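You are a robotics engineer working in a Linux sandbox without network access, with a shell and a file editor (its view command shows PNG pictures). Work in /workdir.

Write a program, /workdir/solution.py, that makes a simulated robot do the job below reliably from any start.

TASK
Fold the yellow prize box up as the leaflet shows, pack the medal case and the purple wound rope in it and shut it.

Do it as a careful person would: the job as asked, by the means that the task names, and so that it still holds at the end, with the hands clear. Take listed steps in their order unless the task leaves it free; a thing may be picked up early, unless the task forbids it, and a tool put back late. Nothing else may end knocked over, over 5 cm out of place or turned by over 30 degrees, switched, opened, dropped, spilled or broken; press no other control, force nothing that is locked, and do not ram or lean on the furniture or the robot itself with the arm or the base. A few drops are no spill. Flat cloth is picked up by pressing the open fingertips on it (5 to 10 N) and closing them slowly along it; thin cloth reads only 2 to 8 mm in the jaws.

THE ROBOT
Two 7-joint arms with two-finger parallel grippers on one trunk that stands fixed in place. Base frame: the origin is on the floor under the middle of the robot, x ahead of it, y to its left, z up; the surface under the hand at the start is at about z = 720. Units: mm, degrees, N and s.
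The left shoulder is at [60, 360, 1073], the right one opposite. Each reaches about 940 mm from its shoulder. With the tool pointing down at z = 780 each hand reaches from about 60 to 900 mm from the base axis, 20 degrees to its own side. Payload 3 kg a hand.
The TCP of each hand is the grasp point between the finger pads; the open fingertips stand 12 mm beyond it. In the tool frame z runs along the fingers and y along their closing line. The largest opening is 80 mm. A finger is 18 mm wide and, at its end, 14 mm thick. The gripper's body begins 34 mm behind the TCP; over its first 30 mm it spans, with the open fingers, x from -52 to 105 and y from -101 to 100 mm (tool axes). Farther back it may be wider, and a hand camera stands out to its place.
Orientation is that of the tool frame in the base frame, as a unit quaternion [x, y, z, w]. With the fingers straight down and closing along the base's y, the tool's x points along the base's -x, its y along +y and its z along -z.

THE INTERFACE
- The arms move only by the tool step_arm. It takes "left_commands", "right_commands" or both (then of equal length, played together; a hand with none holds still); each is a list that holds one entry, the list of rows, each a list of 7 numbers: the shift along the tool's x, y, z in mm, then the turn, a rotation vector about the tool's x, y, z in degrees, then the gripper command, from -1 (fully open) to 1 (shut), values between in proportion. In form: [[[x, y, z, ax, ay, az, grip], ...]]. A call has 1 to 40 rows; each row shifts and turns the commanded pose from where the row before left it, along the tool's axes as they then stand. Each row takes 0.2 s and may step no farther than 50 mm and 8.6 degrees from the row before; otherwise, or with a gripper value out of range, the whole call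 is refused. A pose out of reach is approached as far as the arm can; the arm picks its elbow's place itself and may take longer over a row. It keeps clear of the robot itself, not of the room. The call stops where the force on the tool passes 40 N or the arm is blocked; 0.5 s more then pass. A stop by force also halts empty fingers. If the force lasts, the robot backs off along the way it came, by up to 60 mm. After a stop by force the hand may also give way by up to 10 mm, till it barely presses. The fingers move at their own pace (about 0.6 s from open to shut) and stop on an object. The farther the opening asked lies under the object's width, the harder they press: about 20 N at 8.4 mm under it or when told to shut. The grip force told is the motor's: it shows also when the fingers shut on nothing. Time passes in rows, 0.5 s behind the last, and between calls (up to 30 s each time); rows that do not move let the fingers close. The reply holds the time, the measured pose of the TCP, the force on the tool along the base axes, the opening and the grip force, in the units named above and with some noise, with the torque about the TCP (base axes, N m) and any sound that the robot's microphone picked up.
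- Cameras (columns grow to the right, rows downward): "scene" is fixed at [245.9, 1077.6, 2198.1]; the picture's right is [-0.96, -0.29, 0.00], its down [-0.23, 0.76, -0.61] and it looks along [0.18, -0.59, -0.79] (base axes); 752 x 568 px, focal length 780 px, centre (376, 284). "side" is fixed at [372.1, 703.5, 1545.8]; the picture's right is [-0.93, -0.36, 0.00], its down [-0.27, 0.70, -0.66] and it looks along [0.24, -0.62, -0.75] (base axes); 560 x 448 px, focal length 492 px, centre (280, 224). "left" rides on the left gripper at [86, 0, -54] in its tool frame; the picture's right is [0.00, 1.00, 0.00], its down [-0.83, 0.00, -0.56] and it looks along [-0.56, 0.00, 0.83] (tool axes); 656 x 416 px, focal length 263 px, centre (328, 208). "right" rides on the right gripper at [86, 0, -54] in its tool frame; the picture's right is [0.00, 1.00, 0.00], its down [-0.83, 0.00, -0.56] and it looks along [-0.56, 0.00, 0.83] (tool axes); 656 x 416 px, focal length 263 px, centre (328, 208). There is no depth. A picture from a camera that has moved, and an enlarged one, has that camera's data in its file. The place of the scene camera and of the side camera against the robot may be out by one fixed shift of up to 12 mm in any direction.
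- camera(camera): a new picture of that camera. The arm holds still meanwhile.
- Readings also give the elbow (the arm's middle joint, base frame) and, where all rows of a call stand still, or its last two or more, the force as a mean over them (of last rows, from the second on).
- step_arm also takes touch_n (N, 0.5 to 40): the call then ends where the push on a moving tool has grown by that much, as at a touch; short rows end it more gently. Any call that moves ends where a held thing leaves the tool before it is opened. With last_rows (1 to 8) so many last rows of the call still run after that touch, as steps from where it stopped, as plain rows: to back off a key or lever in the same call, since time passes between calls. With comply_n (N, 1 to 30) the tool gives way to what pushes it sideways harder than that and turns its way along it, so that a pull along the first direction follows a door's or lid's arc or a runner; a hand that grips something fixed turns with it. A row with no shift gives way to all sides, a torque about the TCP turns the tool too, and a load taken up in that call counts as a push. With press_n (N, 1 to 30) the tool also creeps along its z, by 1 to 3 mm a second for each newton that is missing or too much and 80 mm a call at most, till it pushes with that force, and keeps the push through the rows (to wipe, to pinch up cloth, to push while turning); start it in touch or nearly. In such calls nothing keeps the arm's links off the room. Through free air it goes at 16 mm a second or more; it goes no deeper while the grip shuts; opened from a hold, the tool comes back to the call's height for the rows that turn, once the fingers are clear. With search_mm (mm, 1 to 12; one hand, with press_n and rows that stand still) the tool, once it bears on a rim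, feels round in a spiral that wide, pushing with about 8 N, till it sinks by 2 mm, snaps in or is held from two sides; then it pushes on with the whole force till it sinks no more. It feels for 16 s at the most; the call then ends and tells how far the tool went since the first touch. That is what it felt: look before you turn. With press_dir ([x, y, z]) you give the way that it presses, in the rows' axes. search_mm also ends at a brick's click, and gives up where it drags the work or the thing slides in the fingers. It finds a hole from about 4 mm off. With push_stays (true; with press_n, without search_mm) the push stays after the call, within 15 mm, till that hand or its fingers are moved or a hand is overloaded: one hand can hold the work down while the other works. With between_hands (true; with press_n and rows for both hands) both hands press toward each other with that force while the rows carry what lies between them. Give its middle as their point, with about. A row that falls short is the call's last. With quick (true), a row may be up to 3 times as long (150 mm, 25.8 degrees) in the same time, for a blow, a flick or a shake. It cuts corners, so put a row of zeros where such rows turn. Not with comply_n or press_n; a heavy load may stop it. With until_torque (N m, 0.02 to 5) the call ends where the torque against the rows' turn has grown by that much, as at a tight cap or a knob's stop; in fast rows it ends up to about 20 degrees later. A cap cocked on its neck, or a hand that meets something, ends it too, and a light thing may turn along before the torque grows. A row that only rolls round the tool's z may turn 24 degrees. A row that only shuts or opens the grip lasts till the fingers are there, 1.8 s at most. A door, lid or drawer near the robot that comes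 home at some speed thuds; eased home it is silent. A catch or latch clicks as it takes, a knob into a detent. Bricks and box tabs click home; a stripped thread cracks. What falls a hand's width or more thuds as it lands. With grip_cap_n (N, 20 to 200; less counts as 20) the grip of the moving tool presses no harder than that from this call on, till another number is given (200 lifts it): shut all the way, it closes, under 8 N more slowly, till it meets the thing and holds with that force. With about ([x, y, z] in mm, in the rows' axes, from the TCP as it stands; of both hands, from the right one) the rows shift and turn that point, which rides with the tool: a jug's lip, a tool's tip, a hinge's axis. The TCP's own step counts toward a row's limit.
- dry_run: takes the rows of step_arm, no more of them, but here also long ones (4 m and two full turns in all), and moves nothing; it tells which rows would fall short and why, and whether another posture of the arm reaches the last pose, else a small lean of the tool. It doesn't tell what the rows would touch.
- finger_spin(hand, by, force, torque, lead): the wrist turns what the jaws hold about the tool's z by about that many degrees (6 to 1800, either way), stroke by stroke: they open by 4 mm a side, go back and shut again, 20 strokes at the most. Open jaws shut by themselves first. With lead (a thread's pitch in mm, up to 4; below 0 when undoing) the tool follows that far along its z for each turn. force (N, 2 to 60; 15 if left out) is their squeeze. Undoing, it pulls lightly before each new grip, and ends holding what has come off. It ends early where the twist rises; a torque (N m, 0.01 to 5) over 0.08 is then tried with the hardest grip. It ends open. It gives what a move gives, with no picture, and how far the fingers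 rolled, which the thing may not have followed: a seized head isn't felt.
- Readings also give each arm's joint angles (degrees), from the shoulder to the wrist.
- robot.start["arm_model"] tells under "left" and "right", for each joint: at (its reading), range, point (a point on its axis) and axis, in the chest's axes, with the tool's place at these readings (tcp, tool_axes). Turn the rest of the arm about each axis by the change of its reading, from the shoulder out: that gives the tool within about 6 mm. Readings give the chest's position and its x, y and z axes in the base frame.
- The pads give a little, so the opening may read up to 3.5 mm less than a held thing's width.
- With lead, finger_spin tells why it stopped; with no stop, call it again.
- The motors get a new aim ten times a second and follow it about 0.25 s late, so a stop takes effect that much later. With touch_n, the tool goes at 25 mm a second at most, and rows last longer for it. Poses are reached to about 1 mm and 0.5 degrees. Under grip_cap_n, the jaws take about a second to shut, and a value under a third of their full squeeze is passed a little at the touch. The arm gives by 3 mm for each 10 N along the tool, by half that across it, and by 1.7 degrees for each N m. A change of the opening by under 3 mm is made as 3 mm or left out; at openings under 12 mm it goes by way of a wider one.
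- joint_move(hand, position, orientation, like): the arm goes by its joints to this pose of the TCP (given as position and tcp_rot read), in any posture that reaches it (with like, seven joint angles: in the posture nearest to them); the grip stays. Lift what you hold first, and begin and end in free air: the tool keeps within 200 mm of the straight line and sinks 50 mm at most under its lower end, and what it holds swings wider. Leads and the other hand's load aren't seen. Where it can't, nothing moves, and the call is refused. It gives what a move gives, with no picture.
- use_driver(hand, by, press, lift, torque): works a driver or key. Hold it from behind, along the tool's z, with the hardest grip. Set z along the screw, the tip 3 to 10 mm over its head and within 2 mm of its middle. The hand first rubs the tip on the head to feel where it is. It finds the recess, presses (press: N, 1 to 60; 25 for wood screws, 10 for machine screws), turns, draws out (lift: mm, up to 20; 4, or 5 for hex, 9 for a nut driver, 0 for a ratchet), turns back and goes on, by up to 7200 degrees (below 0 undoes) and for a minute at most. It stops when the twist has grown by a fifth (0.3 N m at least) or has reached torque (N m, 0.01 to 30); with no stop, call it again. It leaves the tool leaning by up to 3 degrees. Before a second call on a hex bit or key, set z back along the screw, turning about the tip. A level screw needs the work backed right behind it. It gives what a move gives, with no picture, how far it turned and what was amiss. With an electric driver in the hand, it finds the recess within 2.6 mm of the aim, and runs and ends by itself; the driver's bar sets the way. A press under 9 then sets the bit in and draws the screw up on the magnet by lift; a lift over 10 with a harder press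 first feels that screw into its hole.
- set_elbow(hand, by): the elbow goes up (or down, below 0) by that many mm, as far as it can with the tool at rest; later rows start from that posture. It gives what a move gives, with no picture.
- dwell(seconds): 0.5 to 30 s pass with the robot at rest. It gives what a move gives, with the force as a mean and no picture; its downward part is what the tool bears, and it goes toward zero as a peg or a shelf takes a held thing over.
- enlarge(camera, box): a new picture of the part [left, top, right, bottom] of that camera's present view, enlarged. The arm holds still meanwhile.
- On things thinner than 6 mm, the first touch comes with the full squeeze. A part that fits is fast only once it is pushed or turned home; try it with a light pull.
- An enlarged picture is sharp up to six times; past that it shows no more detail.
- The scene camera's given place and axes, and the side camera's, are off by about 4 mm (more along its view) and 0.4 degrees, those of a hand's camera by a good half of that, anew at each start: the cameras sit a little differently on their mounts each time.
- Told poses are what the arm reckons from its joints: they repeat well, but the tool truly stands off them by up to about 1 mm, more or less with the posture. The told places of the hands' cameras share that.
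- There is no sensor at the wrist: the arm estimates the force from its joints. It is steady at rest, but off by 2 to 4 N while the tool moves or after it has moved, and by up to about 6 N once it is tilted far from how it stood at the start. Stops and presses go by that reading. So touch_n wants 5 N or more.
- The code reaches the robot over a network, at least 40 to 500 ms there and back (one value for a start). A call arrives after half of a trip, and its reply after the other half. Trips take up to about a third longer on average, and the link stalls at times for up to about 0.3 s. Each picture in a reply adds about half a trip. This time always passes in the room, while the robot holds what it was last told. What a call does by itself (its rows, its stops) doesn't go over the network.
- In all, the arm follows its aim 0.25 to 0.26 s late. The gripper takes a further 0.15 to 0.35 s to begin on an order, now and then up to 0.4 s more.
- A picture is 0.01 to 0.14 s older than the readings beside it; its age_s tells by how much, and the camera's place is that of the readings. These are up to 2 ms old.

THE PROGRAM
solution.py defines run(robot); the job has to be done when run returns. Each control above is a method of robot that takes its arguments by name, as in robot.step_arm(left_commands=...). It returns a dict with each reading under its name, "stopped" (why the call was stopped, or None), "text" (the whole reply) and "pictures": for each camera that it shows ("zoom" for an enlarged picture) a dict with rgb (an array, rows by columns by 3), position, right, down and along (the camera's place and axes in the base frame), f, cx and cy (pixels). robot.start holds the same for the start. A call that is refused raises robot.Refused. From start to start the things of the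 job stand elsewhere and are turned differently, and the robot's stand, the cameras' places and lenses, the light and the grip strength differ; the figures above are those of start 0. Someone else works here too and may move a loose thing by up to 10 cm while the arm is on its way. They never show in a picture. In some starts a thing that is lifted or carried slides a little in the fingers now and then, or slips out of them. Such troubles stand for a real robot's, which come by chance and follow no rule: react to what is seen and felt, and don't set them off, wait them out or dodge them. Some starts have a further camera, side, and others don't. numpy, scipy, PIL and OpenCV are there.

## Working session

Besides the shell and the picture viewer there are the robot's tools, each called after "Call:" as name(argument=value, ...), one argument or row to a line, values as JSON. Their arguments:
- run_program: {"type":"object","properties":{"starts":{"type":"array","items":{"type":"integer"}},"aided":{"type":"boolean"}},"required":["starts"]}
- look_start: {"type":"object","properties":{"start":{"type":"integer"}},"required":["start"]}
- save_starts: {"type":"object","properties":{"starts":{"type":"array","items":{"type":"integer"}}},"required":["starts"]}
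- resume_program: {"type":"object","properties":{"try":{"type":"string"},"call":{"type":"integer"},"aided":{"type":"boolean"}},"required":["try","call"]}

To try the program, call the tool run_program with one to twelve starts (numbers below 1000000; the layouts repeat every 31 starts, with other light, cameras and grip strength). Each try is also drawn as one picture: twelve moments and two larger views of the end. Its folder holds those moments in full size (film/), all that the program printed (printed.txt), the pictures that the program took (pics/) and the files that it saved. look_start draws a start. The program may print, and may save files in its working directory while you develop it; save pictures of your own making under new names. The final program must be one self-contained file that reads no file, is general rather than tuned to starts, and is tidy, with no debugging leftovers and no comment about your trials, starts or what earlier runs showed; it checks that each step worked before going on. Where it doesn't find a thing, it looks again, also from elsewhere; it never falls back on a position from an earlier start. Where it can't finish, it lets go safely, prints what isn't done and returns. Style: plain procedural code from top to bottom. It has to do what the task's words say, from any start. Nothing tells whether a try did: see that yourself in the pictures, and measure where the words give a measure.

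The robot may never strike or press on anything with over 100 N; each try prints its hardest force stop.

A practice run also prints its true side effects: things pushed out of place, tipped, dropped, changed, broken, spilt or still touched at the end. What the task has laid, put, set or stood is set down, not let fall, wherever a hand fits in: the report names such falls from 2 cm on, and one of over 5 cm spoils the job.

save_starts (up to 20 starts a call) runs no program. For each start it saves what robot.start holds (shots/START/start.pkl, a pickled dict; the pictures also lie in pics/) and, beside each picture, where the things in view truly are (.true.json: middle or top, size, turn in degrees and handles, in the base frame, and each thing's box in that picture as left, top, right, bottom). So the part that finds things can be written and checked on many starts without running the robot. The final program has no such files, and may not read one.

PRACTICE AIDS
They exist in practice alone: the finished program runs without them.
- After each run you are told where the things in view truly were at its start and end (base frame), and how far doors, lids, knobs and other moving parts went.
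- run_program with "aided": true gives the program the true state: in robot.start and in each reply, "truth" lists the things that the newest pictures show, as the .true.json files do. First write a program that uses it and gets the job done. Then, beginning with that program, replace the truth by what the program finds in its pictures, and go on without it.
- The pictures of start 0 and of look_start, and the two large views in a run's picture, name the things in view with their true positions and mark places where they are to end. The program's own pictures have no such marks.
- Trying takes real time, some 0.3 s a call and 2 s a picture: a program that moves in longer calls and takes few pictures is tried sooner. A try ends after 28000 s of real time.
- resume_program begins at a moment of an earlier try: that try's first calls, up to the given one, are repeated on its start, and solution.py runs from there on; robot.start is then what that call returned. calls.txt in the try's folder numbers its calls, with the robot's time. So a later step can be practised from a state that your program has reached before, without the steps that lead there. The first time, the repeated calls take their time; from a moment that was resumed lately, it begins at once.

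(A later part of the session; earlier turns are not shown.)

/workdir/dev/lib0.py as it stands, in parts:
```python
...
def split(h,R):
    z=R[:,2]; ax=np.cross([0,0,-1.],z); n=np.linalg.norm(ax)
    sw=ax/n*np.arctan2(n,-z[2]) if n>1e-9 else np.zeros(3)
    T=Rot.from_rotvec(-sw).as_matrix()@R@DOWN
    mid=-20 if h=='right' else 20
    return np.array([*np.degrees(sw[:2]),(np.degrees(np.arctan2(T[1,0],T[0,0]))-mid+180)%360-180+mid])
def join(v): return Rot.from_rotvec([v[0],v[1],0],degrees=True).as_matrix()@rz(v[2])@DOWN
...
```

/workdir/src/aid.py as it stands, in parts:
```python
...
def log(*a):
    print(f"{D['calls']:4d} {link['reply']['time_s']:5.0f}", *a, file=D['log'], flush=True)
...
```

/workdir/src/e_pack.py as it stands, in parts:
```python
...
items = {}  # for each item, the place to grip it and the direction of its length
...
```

Call:
run_program(
  starts=[133,134,135,136,137],
  aided=true,
)

```text
start 133: the program ran to its end; ended at 880 s after 421 calls; force stops 0; side effects: none; picture: runs/111_start133/film.png
truly, at the start (base frame, mm): yellow prize box middle [480.0, 18.0, 721.0], turned -91.0 degrees; medal case middle [694.0, -211.0, 728.0], turned -100.0 degrees; yellow prize box inside top [484.0, 18.0, 723.0], turned -91.0 degrees; purple wound rope middle [642.0, 256.0, 736.0], turned 145.0 degrees; yellow prize box left wall top middle [483.0, 192.0, 721.0], turned to 0.0 degrees (shut 90.0, open 0.0); yellow prize box left inner wall middle [484.0, 228.0, 721.0], turned to 0.0 degrees (shut 90.0, open 0.0); yellow prize box left outer wall middle [483.0, 155.0, 721.0], turned to -0.0 degrees (shut 90.0, open 0.0); yellow prize box left front ear middle [395.0, 144.0, 721.0], turned to -0.0 degrees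 (shut 90.0, open 0.0); yellow prize box left back ear middle [570.0, 141.0, 721.0], turned to 0.0 degrees (shut 90.0, open 0.0); yellow prize box right inner wall middle [477.0, -192.0, 721.0], turned to 0.0 degrees (shut 90.0, open 0.0); yellow prize box right wall top middle [478.0, -156.0, 721.0], turned to 0.0 degrees (shut 90.0, open 0.0); yellow prize box right outer wall middle [478.0, -119.0, 721.0], turned to -0.0 degrees (shut 90.0, open 0.0); yellow prize box right back ear middle [566.0, -108.0, 721.0], turned to 0.0 degrees (shut 90.0, open 0.0); yellow prize box left lid wing middle [659.0, 132.0, 721.0], turned to 0.0 degrees (shut 90.0, open 0.0); yellow prize box front wall middle [392.0, 19.0, 721.0], turned to 0.0 degrees (shut 90.0, open 0.0); yellow prize box back wall middle [570.0, 16.0, 721.0], turned to -0.0 degrees (shut 90.0, open 0.0)
truly, at the end (base frame, mm): yellow prize box middle [538.0, 42.0, 721.0], turned -90.0 degrees; medal case middle [528.0, 42.0, 731.0], turned -90.0 degrees; yellow prize box inside top [542.0, 42.0, 723.0], turned -90.0 degrees; purple wound rope middle [537.0, 47.0, 756.0], turned 0.0 degrees; yellow prize box right wall top middle [538.0, -58.0, 788.0], turned to 93.0 degrees (shut 90.0, open 0.0); yellow prize box left wall top middle [537.0, 142.0, 788.0], turned to 92.7 degrees (shut 90.0, open 0.0); yellow prize box right outer wall middle [538.0, -61.0, 755.0], turned to 89.6 degrees (shut 90.0, open 0.0); yellow prize box left front ear middle [506.0, 142.0, 754.0], turned to 89.5 degrees (shut 90.0, open 0.0); yellow prize box left outer wall middle [537.0, 146.0, 755.0], turned to 89.6 degrees (shut 90.0, open 0.0); yellow prize box left lid wing middle [539.0, 133.0, 761.0], turned to 93.8 degrees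 (shut 90.0, open 0.0); yellow prize box right lid wing middle [540.0, -48.0, 762.0], turned to 95.2 degrees (shut 90.0, open 0.0); yellow prize box right inner wall middle [538.0, -54.0, 755.0], turned to 86.4 degrees (shut 90.0, open 0.0); yellow prize box left inner wall middle [537.0, 139.0, 755.0], turned to 86.7 degrees (shut 90.0, open 0.0); yellow prize box right back ear middle [569.0, -58.0, 753.0], turned to 89.5 degrees (shut 90.0, open 0.0); yellow prize box left back ear middle [567.0, 142.0, 753.0], turned to 89.5 degrees (shut 90.0, open 0.0); yellow prize box lid middle [538.0, 42.0, 786.0], turned to 91.5 degrees (shut 90.0, open 0.0)
truly, parts that move: yellow prize box left wall top turns from 90 (shut) to 0 (open) degrees: 0 at the start, 0 to 98 on the way, 92.7 at the end; yellow prize box left inner wall turns from 90 (shut) to 0 (open) degrees: 0 at the start, 0 to 119.3 on the way, 86.7 at the end; yellow prize box left outer wall turns from 90 (shut) to 0 (open) degrees: -0 at the start, -0.1 to 90.4 on the way, 89.6 at the end; yellow prize box left front ear turns from 90 (shut) to 0 (open) degrees: -0 at the start, -27.9 to 159.3 on the way, 89.5 at the end; yellow prize box left back ear turns from 90 (shut) to 0 (open) degrees: 0 at the start, 0 to 156.8 on the way, 89.5 at the end; yellow prize box right inner wall turns from 90 (shut) to 0 (open) degrees: 0 at the start, -0.1 to 117.5 on the way, 86.4 at the end; yellow prize box right wall top turns from 90 (shut) to 0 (open) degrees: 0 at the start, 0 to 97.8 on the way, 93 at the end; yellow prize box right outer wall turns from 90 (shut) to 0 (open) degrees: -0 at the start, -0 to 90.4 on the way, 89.6 at the end

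start 134: the program ran to its end; ended at 906 s after 433 calls; force stops 2, the hardest at 40 N; side effects: none; picture: runs/111_start134/film.png
truly, at the start (base frame, mm): yellow prize box middle [567.0, -110.0, 721.0], turned 56.0 degrees; medal case middle [716.0, -345.0, 728.0], turned 159.0 degrees; yellow prize box inside top [564.0, -108.0, 723.0], turned 56.0 degrees; purple wound rope middle [624.0, 253.0, 736.0], turned -28.0 degrees; yellow prize box left front ear middle [569.0, -263.0, 721.0], turned to -0.0 degrees (shut 90.0, open 0.0); yellow prize box right back ear middle [565.0, 42.0, 721.0], turned to 0.0 degrees (shut 90.0, open 0.0); yellow prize box right lid wing middle [487.0, 86.0, 721.0], turned to 0.0 degrees (shut 90.0, open 0.0); yellow prize box right inner wall middle [686.0, 63.0, 721.0], turned to 0.0 degrees (shut 90.0, open 0.0); yellow prize box right wall top middle [665.0, 33.0, 721.0], turned to 0.0 degrees (shut 90.0, open 0.0); yellow prize box right outer wall middle [644.0, 3.0, 721.0], turned to -0.0 degrees (shut 90.0, open 0.0); yellow prize box left wall top middle [469.0, -254.0, 721.0], turned to 0.0 degrees (shut 90.0, open 0.0); yellow prize box left inner wall middle [448.0, -284.0, 721.0], turned to 0.0 degrees (shut 90.0, open 0.0); yellow prize box left outer wall middle [490.0, -223.0, 721.0], turned to -0.0 degrees (shut 90.0, open 0.0); yellow prize box front wall middle [640.0, -161.0, 721.0], turned to 0.0 degrees (shut 90.0, open 0.0); yellow prize box back wall middle [493.0, -60.0, 721.0], turned to -0.0 degrees (shut 90.0, open 0.0); yellow prize box lid middle [421.0, -11.0, 721.0], turned to -0.0 degrees (shut 90.0, open 0.0)
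truly, at the end (base frame, mm): yellow prize box middle [537.0, 43.0, 721.0], turned -89.0 degrees; medal case middle [528.0, 43.0, 731.0], turned 91.0 degrees; yellow prize box inside top [541.0, 44.0, 723.0], turned -89.0 degrees; purple wound rope middle [536.0, 49.0, 756.0], turned 1.0 degrees; yellow prize box left wall top middle [536.0, 144.0, 788.0], turned to 92.1 degrees (shut 90.0, open 0.0); yellow prize box right wall top middle [539.0, -57.0, 788.0], turned to 92.4 degrees (shut 90.0, open 0.0); yellow prize box left front ear middle [504.0, 143.0, 754.0], turned to 89.5 degrees (shut 90.0, open 0.0); yellow prize box left outer wall middle [535.0, 147.0, 755.0], turned to 89.6 degrees (shut 90.0, open 0.0); yellow prize box right outer wall middle [539.0, -60.0, 755.0], turned to 89.6 degrees (shut 90.0, open 0.0); yellow prize box right front ear middle [508.0, -57.0, 754.0], turned to 89.7 degrees (shut 90.0, open 0.0); yellow prize box left lid wing middle [537.0, 132.0, 762.0], turned to 97.8 degrees (shut 90.0, open 0.0); yellow prize box left inner wall middle [536.0, 140.0, 755.0], turned to 87.3 degrees (shut 90.0, open 0.0); yellow prize box right lid wing middle [541.0, -46.0, 762.0], turned to 95.7 degrees (shut 90.0, open 0.0); yellow prize box right inner wall middle [539.0, -53.0, 755.0], turned to 87.0 degrees (shut 90.0, open 0.0); yellow prize box left back ear middle [566.0, 144.0, 753.0], turned to 89.5 degrees (shut 90.0, open 0.0); yellow prize box right back ear middle [569.0, -56.0, 753.0], turned to 89.5 degrees (shut 90.0, open 0.0)
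truly, parts that move: yellow prize box left front ear turns from 90 (shut) to 0 (open) degrees: -0 at the start, -43.8 to 159.8 on the way, 89.5 at the end; yellow prize box right back ear turns from 90 (shut) to 0 (open) degrees: 0 at the start, 0 to 156.1 on the way, 89.5 at the end; yellow prize box right lid wing turns from 90 (shut) to 0 (open) degrees: 0 at the start, 0 to 168.9 on the way, 95.7 at the end; yellow prize box right inner wall turns from 90 (shut) to 0 (open) degrees: 0 at the start, -0.1 to 118.7 on the way, 87 at the end; yellow prize box right wall top turns from 90 (shut) to 0 (open) degrees: 0 at the start, -0.1 to 97.7 on the way, 92.4 at the end; yellow prize box right outer wall turns from 90 (shut) to 0 (open) degrees: -0 at the start, -0 to 90.4 on the way, 89.6 at the end; yellow prize box left wall top turns from 90 (shut) to 0 (open) degrees: 0 at the start, 0 to 98 on the way, 92.1 at the end; yellow prize box left inner wall turns from 90 (shut) to 0 (open) degrees: 0 at the start, 0 to 116.1 on the way, 87.3 at the end

start 135: the program ran to its end; ended at 949 s after 424 calls; force stops 0; side effects: none; picture: runs/111_start135/film.png
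truly, at the start (base frame, mm): yellow prize box middle [551.0, 5.0, 721.0], turned -85.0 degrees; medal case middle [770.0, -211.0, 728.0], turned 178.0 degrees; yellow prize box inside top [555.0, 5.0, 723.0], turned -85.0 degrees; purple wound rope middle [530.0, 397.0, 736.0], turned -14.0 degrees; yellow prize box right inner wall middle [570.0, -204.0, 721.0], turned to 0.0 degrees (shut 90.0, open 0.0); yellow prize box right wall top middle [567.0, -168.0, 721.0], turned to 0.0 degrees (shut 90.0, open 0.0); yellow prize box right outer wall middle [564.0, -131.0, 721.0], turned to -0.0 degrees (shut 90.0, open 0.0); yellow prize box right front ear middle [475.0, -127.0, 721.0], turned to -0.0 degrees (shut 90.0, open 0.0); yellow prize box right back ear middle [650.0, -111.0, 721.0], turned to 0.0 degrees (shut 90.0, open 0.0); yellow prize box right lid wing middle [737.0, -95.0, 721.0], turned to 0.0 degrees (shut 90.0, open 0.0); yellow prize box left inner wall middle [531.0, 214.0, 721.0], turned to 0.0 degrees (shut 90.0, open 0.0); yellow prize box front wall middle [463.0, -3.0, 721.0], turned to 0.0 degrees (shut 90.0, open 0.0); yellow prize box left wall top middle [535.0, 178.0, 721.0], turned to 0.0 degrees (shut 90.0, open 0.0); yellow prize box back wall middle [640.0, 13.0, 721.0], turned to -0.0 degrees (shut 90.0, open 0.0); yellow prize box left outer wall middle [538.0, 141.0, 721.0], turned to -0.0 degrees (shut 90.0, open 0.0); yellow prize box left front ear middle [452.0, 121.0, 721.0], turned to -0.0 degrees (shut 90.0, open 0.0)
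truly, at the end (base frame, mm): yellow prize box middle [537.0, 41.0, 721.0], turned -89.0 degrees; medal case middle [527.0, 41.0, 731.0], turned -90.0 degrees; yellow prize box inside top [541.0, 41.0, 723.0], turned -89.0 degrees; purple wound rope middle [535.0, 46.0, 756.0], turned 0.0 degrees; yellow prize box left wall top middle [536.0, 141.0, 788.0], turned to 92.5 degrees (shut 90.0, open 0.0); yellow prize box right wall top middle [538.0, -59.0, 788.0], turned to 92.0 degrees (shut 90.0, open 0.0); yellow prize box left front ear middle [505.0, 141.0, 754.0], turned to 89.5 degrees (shut 90.0, open 0.0); yellow prize box left outer wall middle [536.0, 145.0, 755.0], turned to 89.6 degrees (shut 90.0, open 0.0); yellow prize box right outer wall middle [538.0, -62.0, 755.0], turned to 89.6 degrees (shut 90.0, open 0.0); yellow prize box right front ear middle [507.0, -59.0, 754.0], turned to 89.6 degrees (shut 90.0, open 0.0); yellow prize box left lid wing middle [538.0, 132.0, 761.0], turned to 92.8 degrees (shut 90.0, open 0.0); yellow prize box left inner wall middle [536.0, 138.0, 755.0], turned to 86.9 degrees (shut 90.0, open 0.0); yellow prize box right lid wing middle [539.0, -49.0, 762.0], turned to 94.9 degrees (shut 90.0, open 0.0); yellow prize box right inner wall middle [538.0, -55.0, 755.0], turned to 87.4 degrees (shut 90.0, open 0.0); yellow prize box left back ear middle [566.0, 142.0, 753.0], turned to 89.5 degrees (shut 90.0, open 0.0); yellow prize box right back ear middle [568.0, -59.0, 753.0], turned to 89.5 degrees (shut 90.0, open 0.0)
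truly, parts that move: yellow prize box right inner wall turns from 90 (shut) to 0 (open) degrees: 0 at the start, -0.1 to 119.8 on the way, 87.4 at the end; yellow prize box right wall top turns from 90 (shut) to 0 (open) degrees: 0 at the start, 0 to 93 on the way, 92 at the end; yellow prize box right outer wall turns from 90 (shut) to 0 (open) degrees: -0 at the start, -0 to 90.4 on the way, 89.6 at the end; yellow prize box right front ear turns from 90 (shut) to 0 (open) degrees: -0 at the start, -40.4 to 158.5 on the way, 89.6 at the end; yellow prize box right back ear turns from 90 (shut) to 0 (open) degrees: 0 at the start, 0 to 156.2 on the way, 89.5 at the end; yellow prize box right lid wing turns from 90 (shut) to 0 (open) degrees: 0 at the start, 0 to 167.2 on the way, 94.9 at the end; yellow prize box left inner wall turns from 90 (shut) to 0 (open) degrees: 0 at the start, 0 to 118.9 on the way, 86.9 at the end; yellow prize box front wall turns from 90 (shut) to 0 (open) degrees: 0 at the start, 0 to 150 on the way, 89.3 at the end

start 136: the program ran to its end; ended at 981 s after 474 calls; force stops 3, the hardest at 40 N; side effects: none; picture: runs/111_start136/film.png
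truly, at the start (base frame, mm): yellow prize box middle [559.0, -30.0, 721.0], turned -121.0 degrees; medal case middle [597.0, -329.0, 728.0], turned 78.0 degrees; yellow prize box inside top [562.0, -32.0, 723.0], turned -121.0 degrees; purple wound rope middle [619.0, 368.0, 736.0], turned 142.0 degrees; yellow prize box left inner wall middle [668.0, 150.0, 721.0], turned to 0.0 degrees (shut 90.0, open 0.0); yellow prize box left wall top middle [649.0, 119.0, 721.0], turned to 0.0 degrees (shut 90.0, open 0.0); yellow prize box left front ear middle [549.0, 122.0, 721.0], turned to -0.0 degrees (shut 90.0, open 0.0); yellow prize box left outer wall middle [630.0, 87.0, 721.0], turned to -0.0 degrees (shut 90.0, open 0.0); yellow prize box right wall top middle [469.0, -179.0, 721.0], turned to 0.0 degrees (shut 90.0, open 0.0); yellow prize box right inner wall middle [450.0, -210.0, 721.0], turned to 0.0 degrees (shut 90.0, open 0.0); yellow prize box right back ear middle [569.0, -182.0, 721.0], turned to 0.0 degrees (shut 90.0, open 0.0); yellow prize box right outer wall middle [488.0, -147.0, 721.0], turned to -0.0 degrees (shut 90.0, open 0.0); yellow prize box left back ear middle [698.0, 31.0, 721.0], turned to 0.0 degrees (shut 90.0, open 0.0); yellow prize box right lid wing middle [649.0, -221.0, 721.0], turned to 0.0 degrees (shut 90.0, open 0.0); yellow prize box right front ear middle [419.0, -91.0, 721.0], turned to -0.0 degrees (shut 90.0, open 0.0); yellow prize box front wall middle [483.0, 16.0, 721.0], turned to 0.0 degrees (shut 90.0, open 0.0)
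truly, at the end (base frame, mm): yellow prize box middle [536.0, 41.0, 721.0], turned -90.0 degrees; medal case middle [530.0, 40.0, 731.0], turned 90.0 degrees; yellow prize box inside top [540.0, 41.0, 723.0], turned -90.0 degrees; purple wound rope middle [535.0, 48.0, 756.0], turned 0.0 degrees; yellow prize box left wall top middle [536.0, 141.0, 788.0], turned to 91.5 degrees (shut 90.0, open 0.0); yellow prize box right wall top middle [537.0, -59.0, 788.0], turned to 92.9 degrees (shut 90.0, open 0.0); yellow prize box left outer wall middle [535.0, 145.0, 755.0], turned to 89.6 degrees (shut 90.0, open 0.0); yellow prize box left front ear middle [504.0, 141.0, 754.0], turned to 89.5 degrees (shut 90.0, open 0.0); yellow prize box right front ear middle [506.0, -59.0, 754.0], turned to 89.6 degrees (shut 90.0, open 0.0); yellow prize box right outer wall middle [537.0, -62.0, 755.0], turned to 89.6 degrees (shut 90.0, open 0.0); yellow prize box left lid wing middle [537.0, 130.0, 762.0], turned to 97.3 degrees (shut 90.0, open 0.0); yellow prize box left inner wall middle [536.0, 137.0, 755.0], turned to 87.9 degrees (shut 90.0, open 0.0); yellow prize box right lid wing middle [538.0, -49.0, 762.0], turned to 95.3 degrees (shut 90.0, open 0.0); yellow prize box right inner wall middle [537.0, -55.0, 755.0], turned to 86.5 degrees (shut 90.0, open 0.0); yellow prize box left back ear middle [566.0, 141.0, 753.0], turned to 89.5 degrees (shut 90.0, open 0.0); yellow prize box right back ear middle [567.0, -59.0, 753.0], turned to 89.5 degrees (shut 90.0, open 0.0)
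truly, parts that move: yellow prize box left inner wall turns from 90 (shut) to 0 (open) degrees: 0 at the start, 0 to 118.3 on the way, 87.9 at the end; yellow prize box left wall top turns from 90 (shut) to 0 (open) degrees: 0 at the start, 0 to 98.1 on the way, 91.5 at the end; yellow prize box left front ear turns from 90 (shut) to 0 (open) degrees: -0 at the start, -43.9 to 160 on the way, 89.5 at the end; yellow prize box left outer wall turns from 90 (shut) to 0 (open) degrees: -0 at the start, -0.4 to 90.4 on the way, 89.6 at the end; yellow prize box right wall top turns from 90 (shut) to 0 (open) degrees: 0 at the start, 0 to 97.9 on the way, 92.9 at the end; yellow prize box right inner wall turns from 90 (shut) to 0 (open) degrees: 0 at the start, -0.2 to 118.8 on the way, 86.5 at the end; yellow prize box right back ear turns from 90 (shut) to 0 (open) degrees: 0 at the start, 0 to 155.6 on the way, 89.5 at the end; yellow prize box right outer wall turns from 90 (shut) to 0 (open) degrees: -0 at the start, -0 to 90.4 on the way, 89.6 at the end

start 137: the program ran to its end; ended at 1046 s after 491 calls; force stops 2, the hardest at 40 N; side effects: none; picture: runs/111_start137/film.png
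truly, at the start (base frame, mm): yellow prize box middle [505.0, 34.0, 721.0], turned -109.0 degrees; medal case middle [473.0, -409.0, 728.0], turned 21.0 degrees; yellow prize box inside top [509.0, 33.0, 723.0], turned -109.0 degrees; purple wound rope middle [687.0, 348.0, 736.0], turned 154.0 degrees; yellow prize box left wall top middle [561.0, 199.0, 721.0], turned to 0.0 degrees (shut 90.0, open 0.0); yellow prize box left inner wall middle [572.0, 233.0, 721.0], turned to 0.0 degrees (shut 90.0, open 0.0); yellow prize box left outer wall middle [549.0, 164.0, 721.0], turned to -0.0 degrees (shut 90.0, open 0.0); yellow prize box left front ear middle [462.0, 180.0, 721.0], turned to -0.0 degrees (shut 90.0, open 0.0); yellow prize box right inner wall middle [438.0, -165.0, 721.0], turned to 0.0 degrees (shut 90.0, open 0.0); yellow prize box left back ear middle [628.0, 124.0, 721.0], turned to 0.0 degrees (shut 90.0, open 0.0); yellow prize box right back ear middle [548.0, -112.0, 721.0], turned to 0.0 degrees (shut 90.0, open 0.0); yellow prize box right wall top middle [450.0, -131.0, 721.0], turned to 0.0 degrees (shut 90.0, open 0.0); yellow prize box right lid wing middle [635.0, -133.0, 721.0], turned to 0.0 degrees (shut 90.0, open 0.0); yellow prize box right outer wall middle [461.0, -96.0, 721.0], turned to -0.0 degrees (shut 90.0, open 0.0); yellow prize box front wall middle [421.0, 62.0, 721.0], turned to 0.0 degrees (shut 90.0, open 0.0); yellow prize box back wall middle [590.0, 5.0, 721.0], turned to -0.0 degrees (shut 90.0, open 0.0)
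truly, at the end (base frame, mm): yellow prize box middle [536.0, 44.0, 721.0], turned -88.0 degrees; yellow prize box inside top [540.0, 44.0, 723.0], turned -88.0 degrees; purple wound rope middle [535.0, 50.0, 756.0], turned 1.0 degrees; yellow prize box right wall top middle [539.0, -56.0, 788.0], turned to 92.4 degrees (shut 90.0, open 0.0); yellow prize box left wall top middle [533.0, 144.0, 788.0], turned to 92.1 degrees (shut 90.0, open 0.0); yellow prize box right outer wall middle [539.0, -59.0, 755.0], turned to 89.6 degrees (shut 90.0, open 0.0); yellow prize box right front ear middle [508.0, -57.0, 754.0], turned to 89.6 degrees (shut 90.0, open 0.0); yellow prize box left front ear middle [502.0, 143.0, 754.0], turned to 89.5 degrees (shut 90.0, open 0.0); yellow prize box left outer wall middle [533.0, 148.0, 755.0], turned to 89.6 degrees (shut 90.0, open 0.0); yellow prize box right lid wing middle [540.0, -45.0, 762.0], turned to 95.8 degrees (shut 90.0, open 0.0); yellow prize box left lid wing middle [535.0, 133.0, 762.0], turned to 96.2 degrees (shut 90.0, open 0.0); yellow prize box right inner wall middle [539.0, -52.0, 755.0], turned to 87.0 degrees (shut 90.0, open 0.0); yellow prize box left inner wall middle [533.0, 140.0, 755.0], turned to 87.3 degrees (shut 90.0, open 0.0); yellow prize box right back ear middle [569.0, -55.0, 753.0], turned to 89.5 degrees (shut 90.0, open 0.0); yellow prize box left back ear middle [563.0, 145.0, 753.0], turned to 89.5 degrees (shut 90.0, open 0.0); yellow prize box lid middle [536.0, 44.0, 786.0], turned to 91.4 degrees (shut 90.0, open 0.0)
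truly, parts that move: yellow prize box left wall top turns from 90 (shut) to 0 (open) degrees: 0 at the start, 0 to 98.2 on the way, 92.1 at the end; yellow prize box left inner wall turns from 90 (shut) to 0 (open) degrees: 0 at the start, 0 to 117.6 on the way, 87.3 at the end; yellow prize box left outer wall turns from 90 (shut) to 0 (open) degrees: -0 at the start, -0.1 to 90.4 on the way, 89.6 at the end; yellow prize box left front ear turns from 90 (shut) to 0 (open) degrees: -0 at the start, -40.9 to 162.5 on the way, 89.5 at the end; yellow prize box right inner wall turns from 90 (shut) to 0 (open) degrees: 0 at the start, -0.1 to 118.1 on the way, 87 at the end; yellow prize box left back ear turns from 90 (shut) to 0 (open) degrees: 0 at the start, 0 to 157.2 on the way, 89.5 at the end; yellow prize box right back ear turns from 90 (shut) to 0 (open) degrees: 0 at the start, 0 to 156.8 on the way, 89.5 at the end; yellow prize box right wall top turns from 90 (shut) to 0 (open) degrees: 0 at the start, 0 to 97.9 on the way, 92.4 at the end
```

```bash
cd /workdir; cat > an <<'E'
#!/usr/bin/env python3
# anomalies only
import sys,re,collections
for d in sys.argv[1:]:
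    print('==',d); cnt=collections.Counter(); last=''; notes=[]
    for l in open(d+'/log.txt'):
        l=l.rstrip()
        m=re.match(r'\s*(\d+)\s+(\d+) d(\d+) (\S+) \((-?\d+),(-?\d+),(-?\d+)\)(.*)',l)
        if m:
            w=m[4].split('/')[-1]; cnt[w]+=1
            sh=[float(x) for x in re.findall(r' (0\.\d+|1\.0)(?= |$)',m[8])]
            e=re.search(r'err\(([^,]+),([^,]+),([^)]+)\)',l)
            if len(sh)!=1 or sh[0]<0.8 or '!' in l or 'LOST' in l or (e and max(abs(float(e[1])),abs(float(e[2])),2*abs(float(e[3])))>2.5): print(l[:150])
            if w=='shut_lid': last=m[8]
            if w in('raise_back_wall',): notes.append(m[8].split()[0])
        elif 'note_item' in l:
            cnt['item']+=1
            e=re.search(r'err\[\s*(\S+)\s+(\S+)\s*\]',l)
            if 'unseen' in l or (e and max(abs(float(e[1])),abs(float(e[2])))>5) or re.search(r'tilt[1-9]',l): print(l[:150])
        elif 'MISS' in l and re.search(r'(slide_blank|raise_front_wall\S*) stopped in row \d+ \(\w+ hand\): the',l): cnt['40N']+=1
        elif '>>' in l and ('at 40 N' in l or 'click' in l): pass
        elif 'packed' in l: notes.append(' '.join(l.split()[3:]))
        elif 'mounts' in l:
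            if float(re.search(r'\] (0\.\d+|1\.0)',l)[1])<0.85: print(l[:150])
        elif 'edge' in l: notes.append(l.split(None,2)[2])
        else: print(l[:150])
    print('  ',' '.join(f"{''.join(x[0] for x in k.split('_'))}{v}" for k,v in cnt.items()),'|',' | '.join(notes),'|',last)
E
chmod +x an; ./an runs/111_start13[3-7]
```

```text
== runs/111_start133
 279   586 d23 build_side_wall (438,42,-90) bw86 0.97 err(-0.0,0.7,-0.1) lfe!92
 285   600 d24 hold_right_wall (540,41,-90) bw86 low22 0.95 err(-0.3,-1.0,0.0) lfe!92
 360   752    >> fold_wing stopped in row 11 (right hand): the held thing left the tool; the commanded pose is now the measured one
 421   879 END
   i10 mr1 sb4 rfw3 cb1 fbe4 ffe2 csf2 rbw1 bsw2 hrw1 p2 fw2 ctf1 sl2 | edge 348.0 | bw86 | medal True [ 0.4 -9.9 11. ] 90 0 | purpl True [-5.5 -0.4 36. ] 0 0 |  bw91 l90 0.99 err(0.9,0.0,0.2)
== runs/111_start134
 240   489 d21 crease_side_flap (439,46,-89) fw85 row26 0.94 err(-0.3,-0.5,0.0) lfe!93
 255   520 d22 crease_side_flap (440,45,-90) fw85 low26 0.95 err(-0.3,-0.5,0.0) lfe!93
 266   550 d23 raise_back_wall (438,46,-89) bw86 0.93 err(-0.6,0.6,0.1) lfe!93
 279   579    MISS build_side_wall/latch_side_wall stopped in row 5 (right hand): the force l[-199.6  -19.5  150.5] q[ 84 -19 -73 159 -36  33  44] r[9
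 291   606 d24 build_side_wall (437,43,-89) bw86 0.98 err(-0.4,0.2,-0.1) lfe!92
 297   620 d25 hold_right_wall (541,42,-89) bw86 low23 0.96 err(-0.1,-1.3,0.0) lfe!92
 385   807    >> fold_wing stopped in row 9 (left hand): the held thing left the tool; the commanded pose is now the measured one
 433   906 END
   i9 mr2 sb5 41 rfw2 cb1 fbe5 ffe2 csf2 rbw1 bsw2 hrw1 p2 fw2 ctf1 sl2 | edge 348.0 | bw86 | medal True [-1. -9.7 11. ] 90 0 | purpl True [-6. -1.3 36. ] 0 0 |  bw91 l92 0.99 err(0.7,-0.6,0.2)
== runs/111_start135
 424   948 END
   i10 mr1 sb4 rfw2 cb2 fbe4 ffe2 csf2 rbw1 bsw2 hrw1 p2 fw2 ctf1 sl2 | edge 402.0 | bw82 | medal True [-0.1 -9.7 11. ] 90 0 | purpl True [-5.2 -0.5 36. ] 0 0 |  bw91 l94 1.0 err(0.2,-0.3,-0.1)
== runs/111_start136
  15    17 d0 first_look/share_out_items/note_item purpl [627. 379.] -126 err[-8.2 -0.5] 1.7 z736.0 tilt0
 321   659    MISS build_side_wall/latch_side_wall stopped in row 4 (right hand): the force l[-199.9  -19.7  150.1] q[ 74 -10 -60 158 -17  28  30] r[9
 474   981 END
   i9 mr2 sb6 42 rfw5 cb2 fbe4 ffe2 csf2 rbw1 bsw2 hrw1 p2 fw2 ctf1 sl2 | edge 398.0 | bw87 | medal True [-0. -7. 11.] -89 0 | purpl True [-7.3 -1.7 36. ] 0 0 |  bw91 l91 0.99 err(1.6,-0.9,-0.1)
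== runs/111_start137
 350   743 d28 build_side_wall (440,43,-88) bw86 1.0 err(0.7,0.8,0.2) lfe!94
 356   758 d29 hold_right_wall (540,44,-88) bw86 low23 0.98 err(0.0,0.4,0.1) lfe!93
 491  1045 END
   i10 mr1 sb5 42 rfw6 cb1 fbe5 ffe2 csf2 rbw1 bsw2 hrw1 p2 fw2 ctf1 sl2 | edge 348.0 | bw87 | medal True [-0.5 -8.7 11. ] -90 0 | purpl True [-4.9 -0.6 36. ] -1 0 |  bw91 l91 1.0 err(1.0,-0.2,0.3)
```

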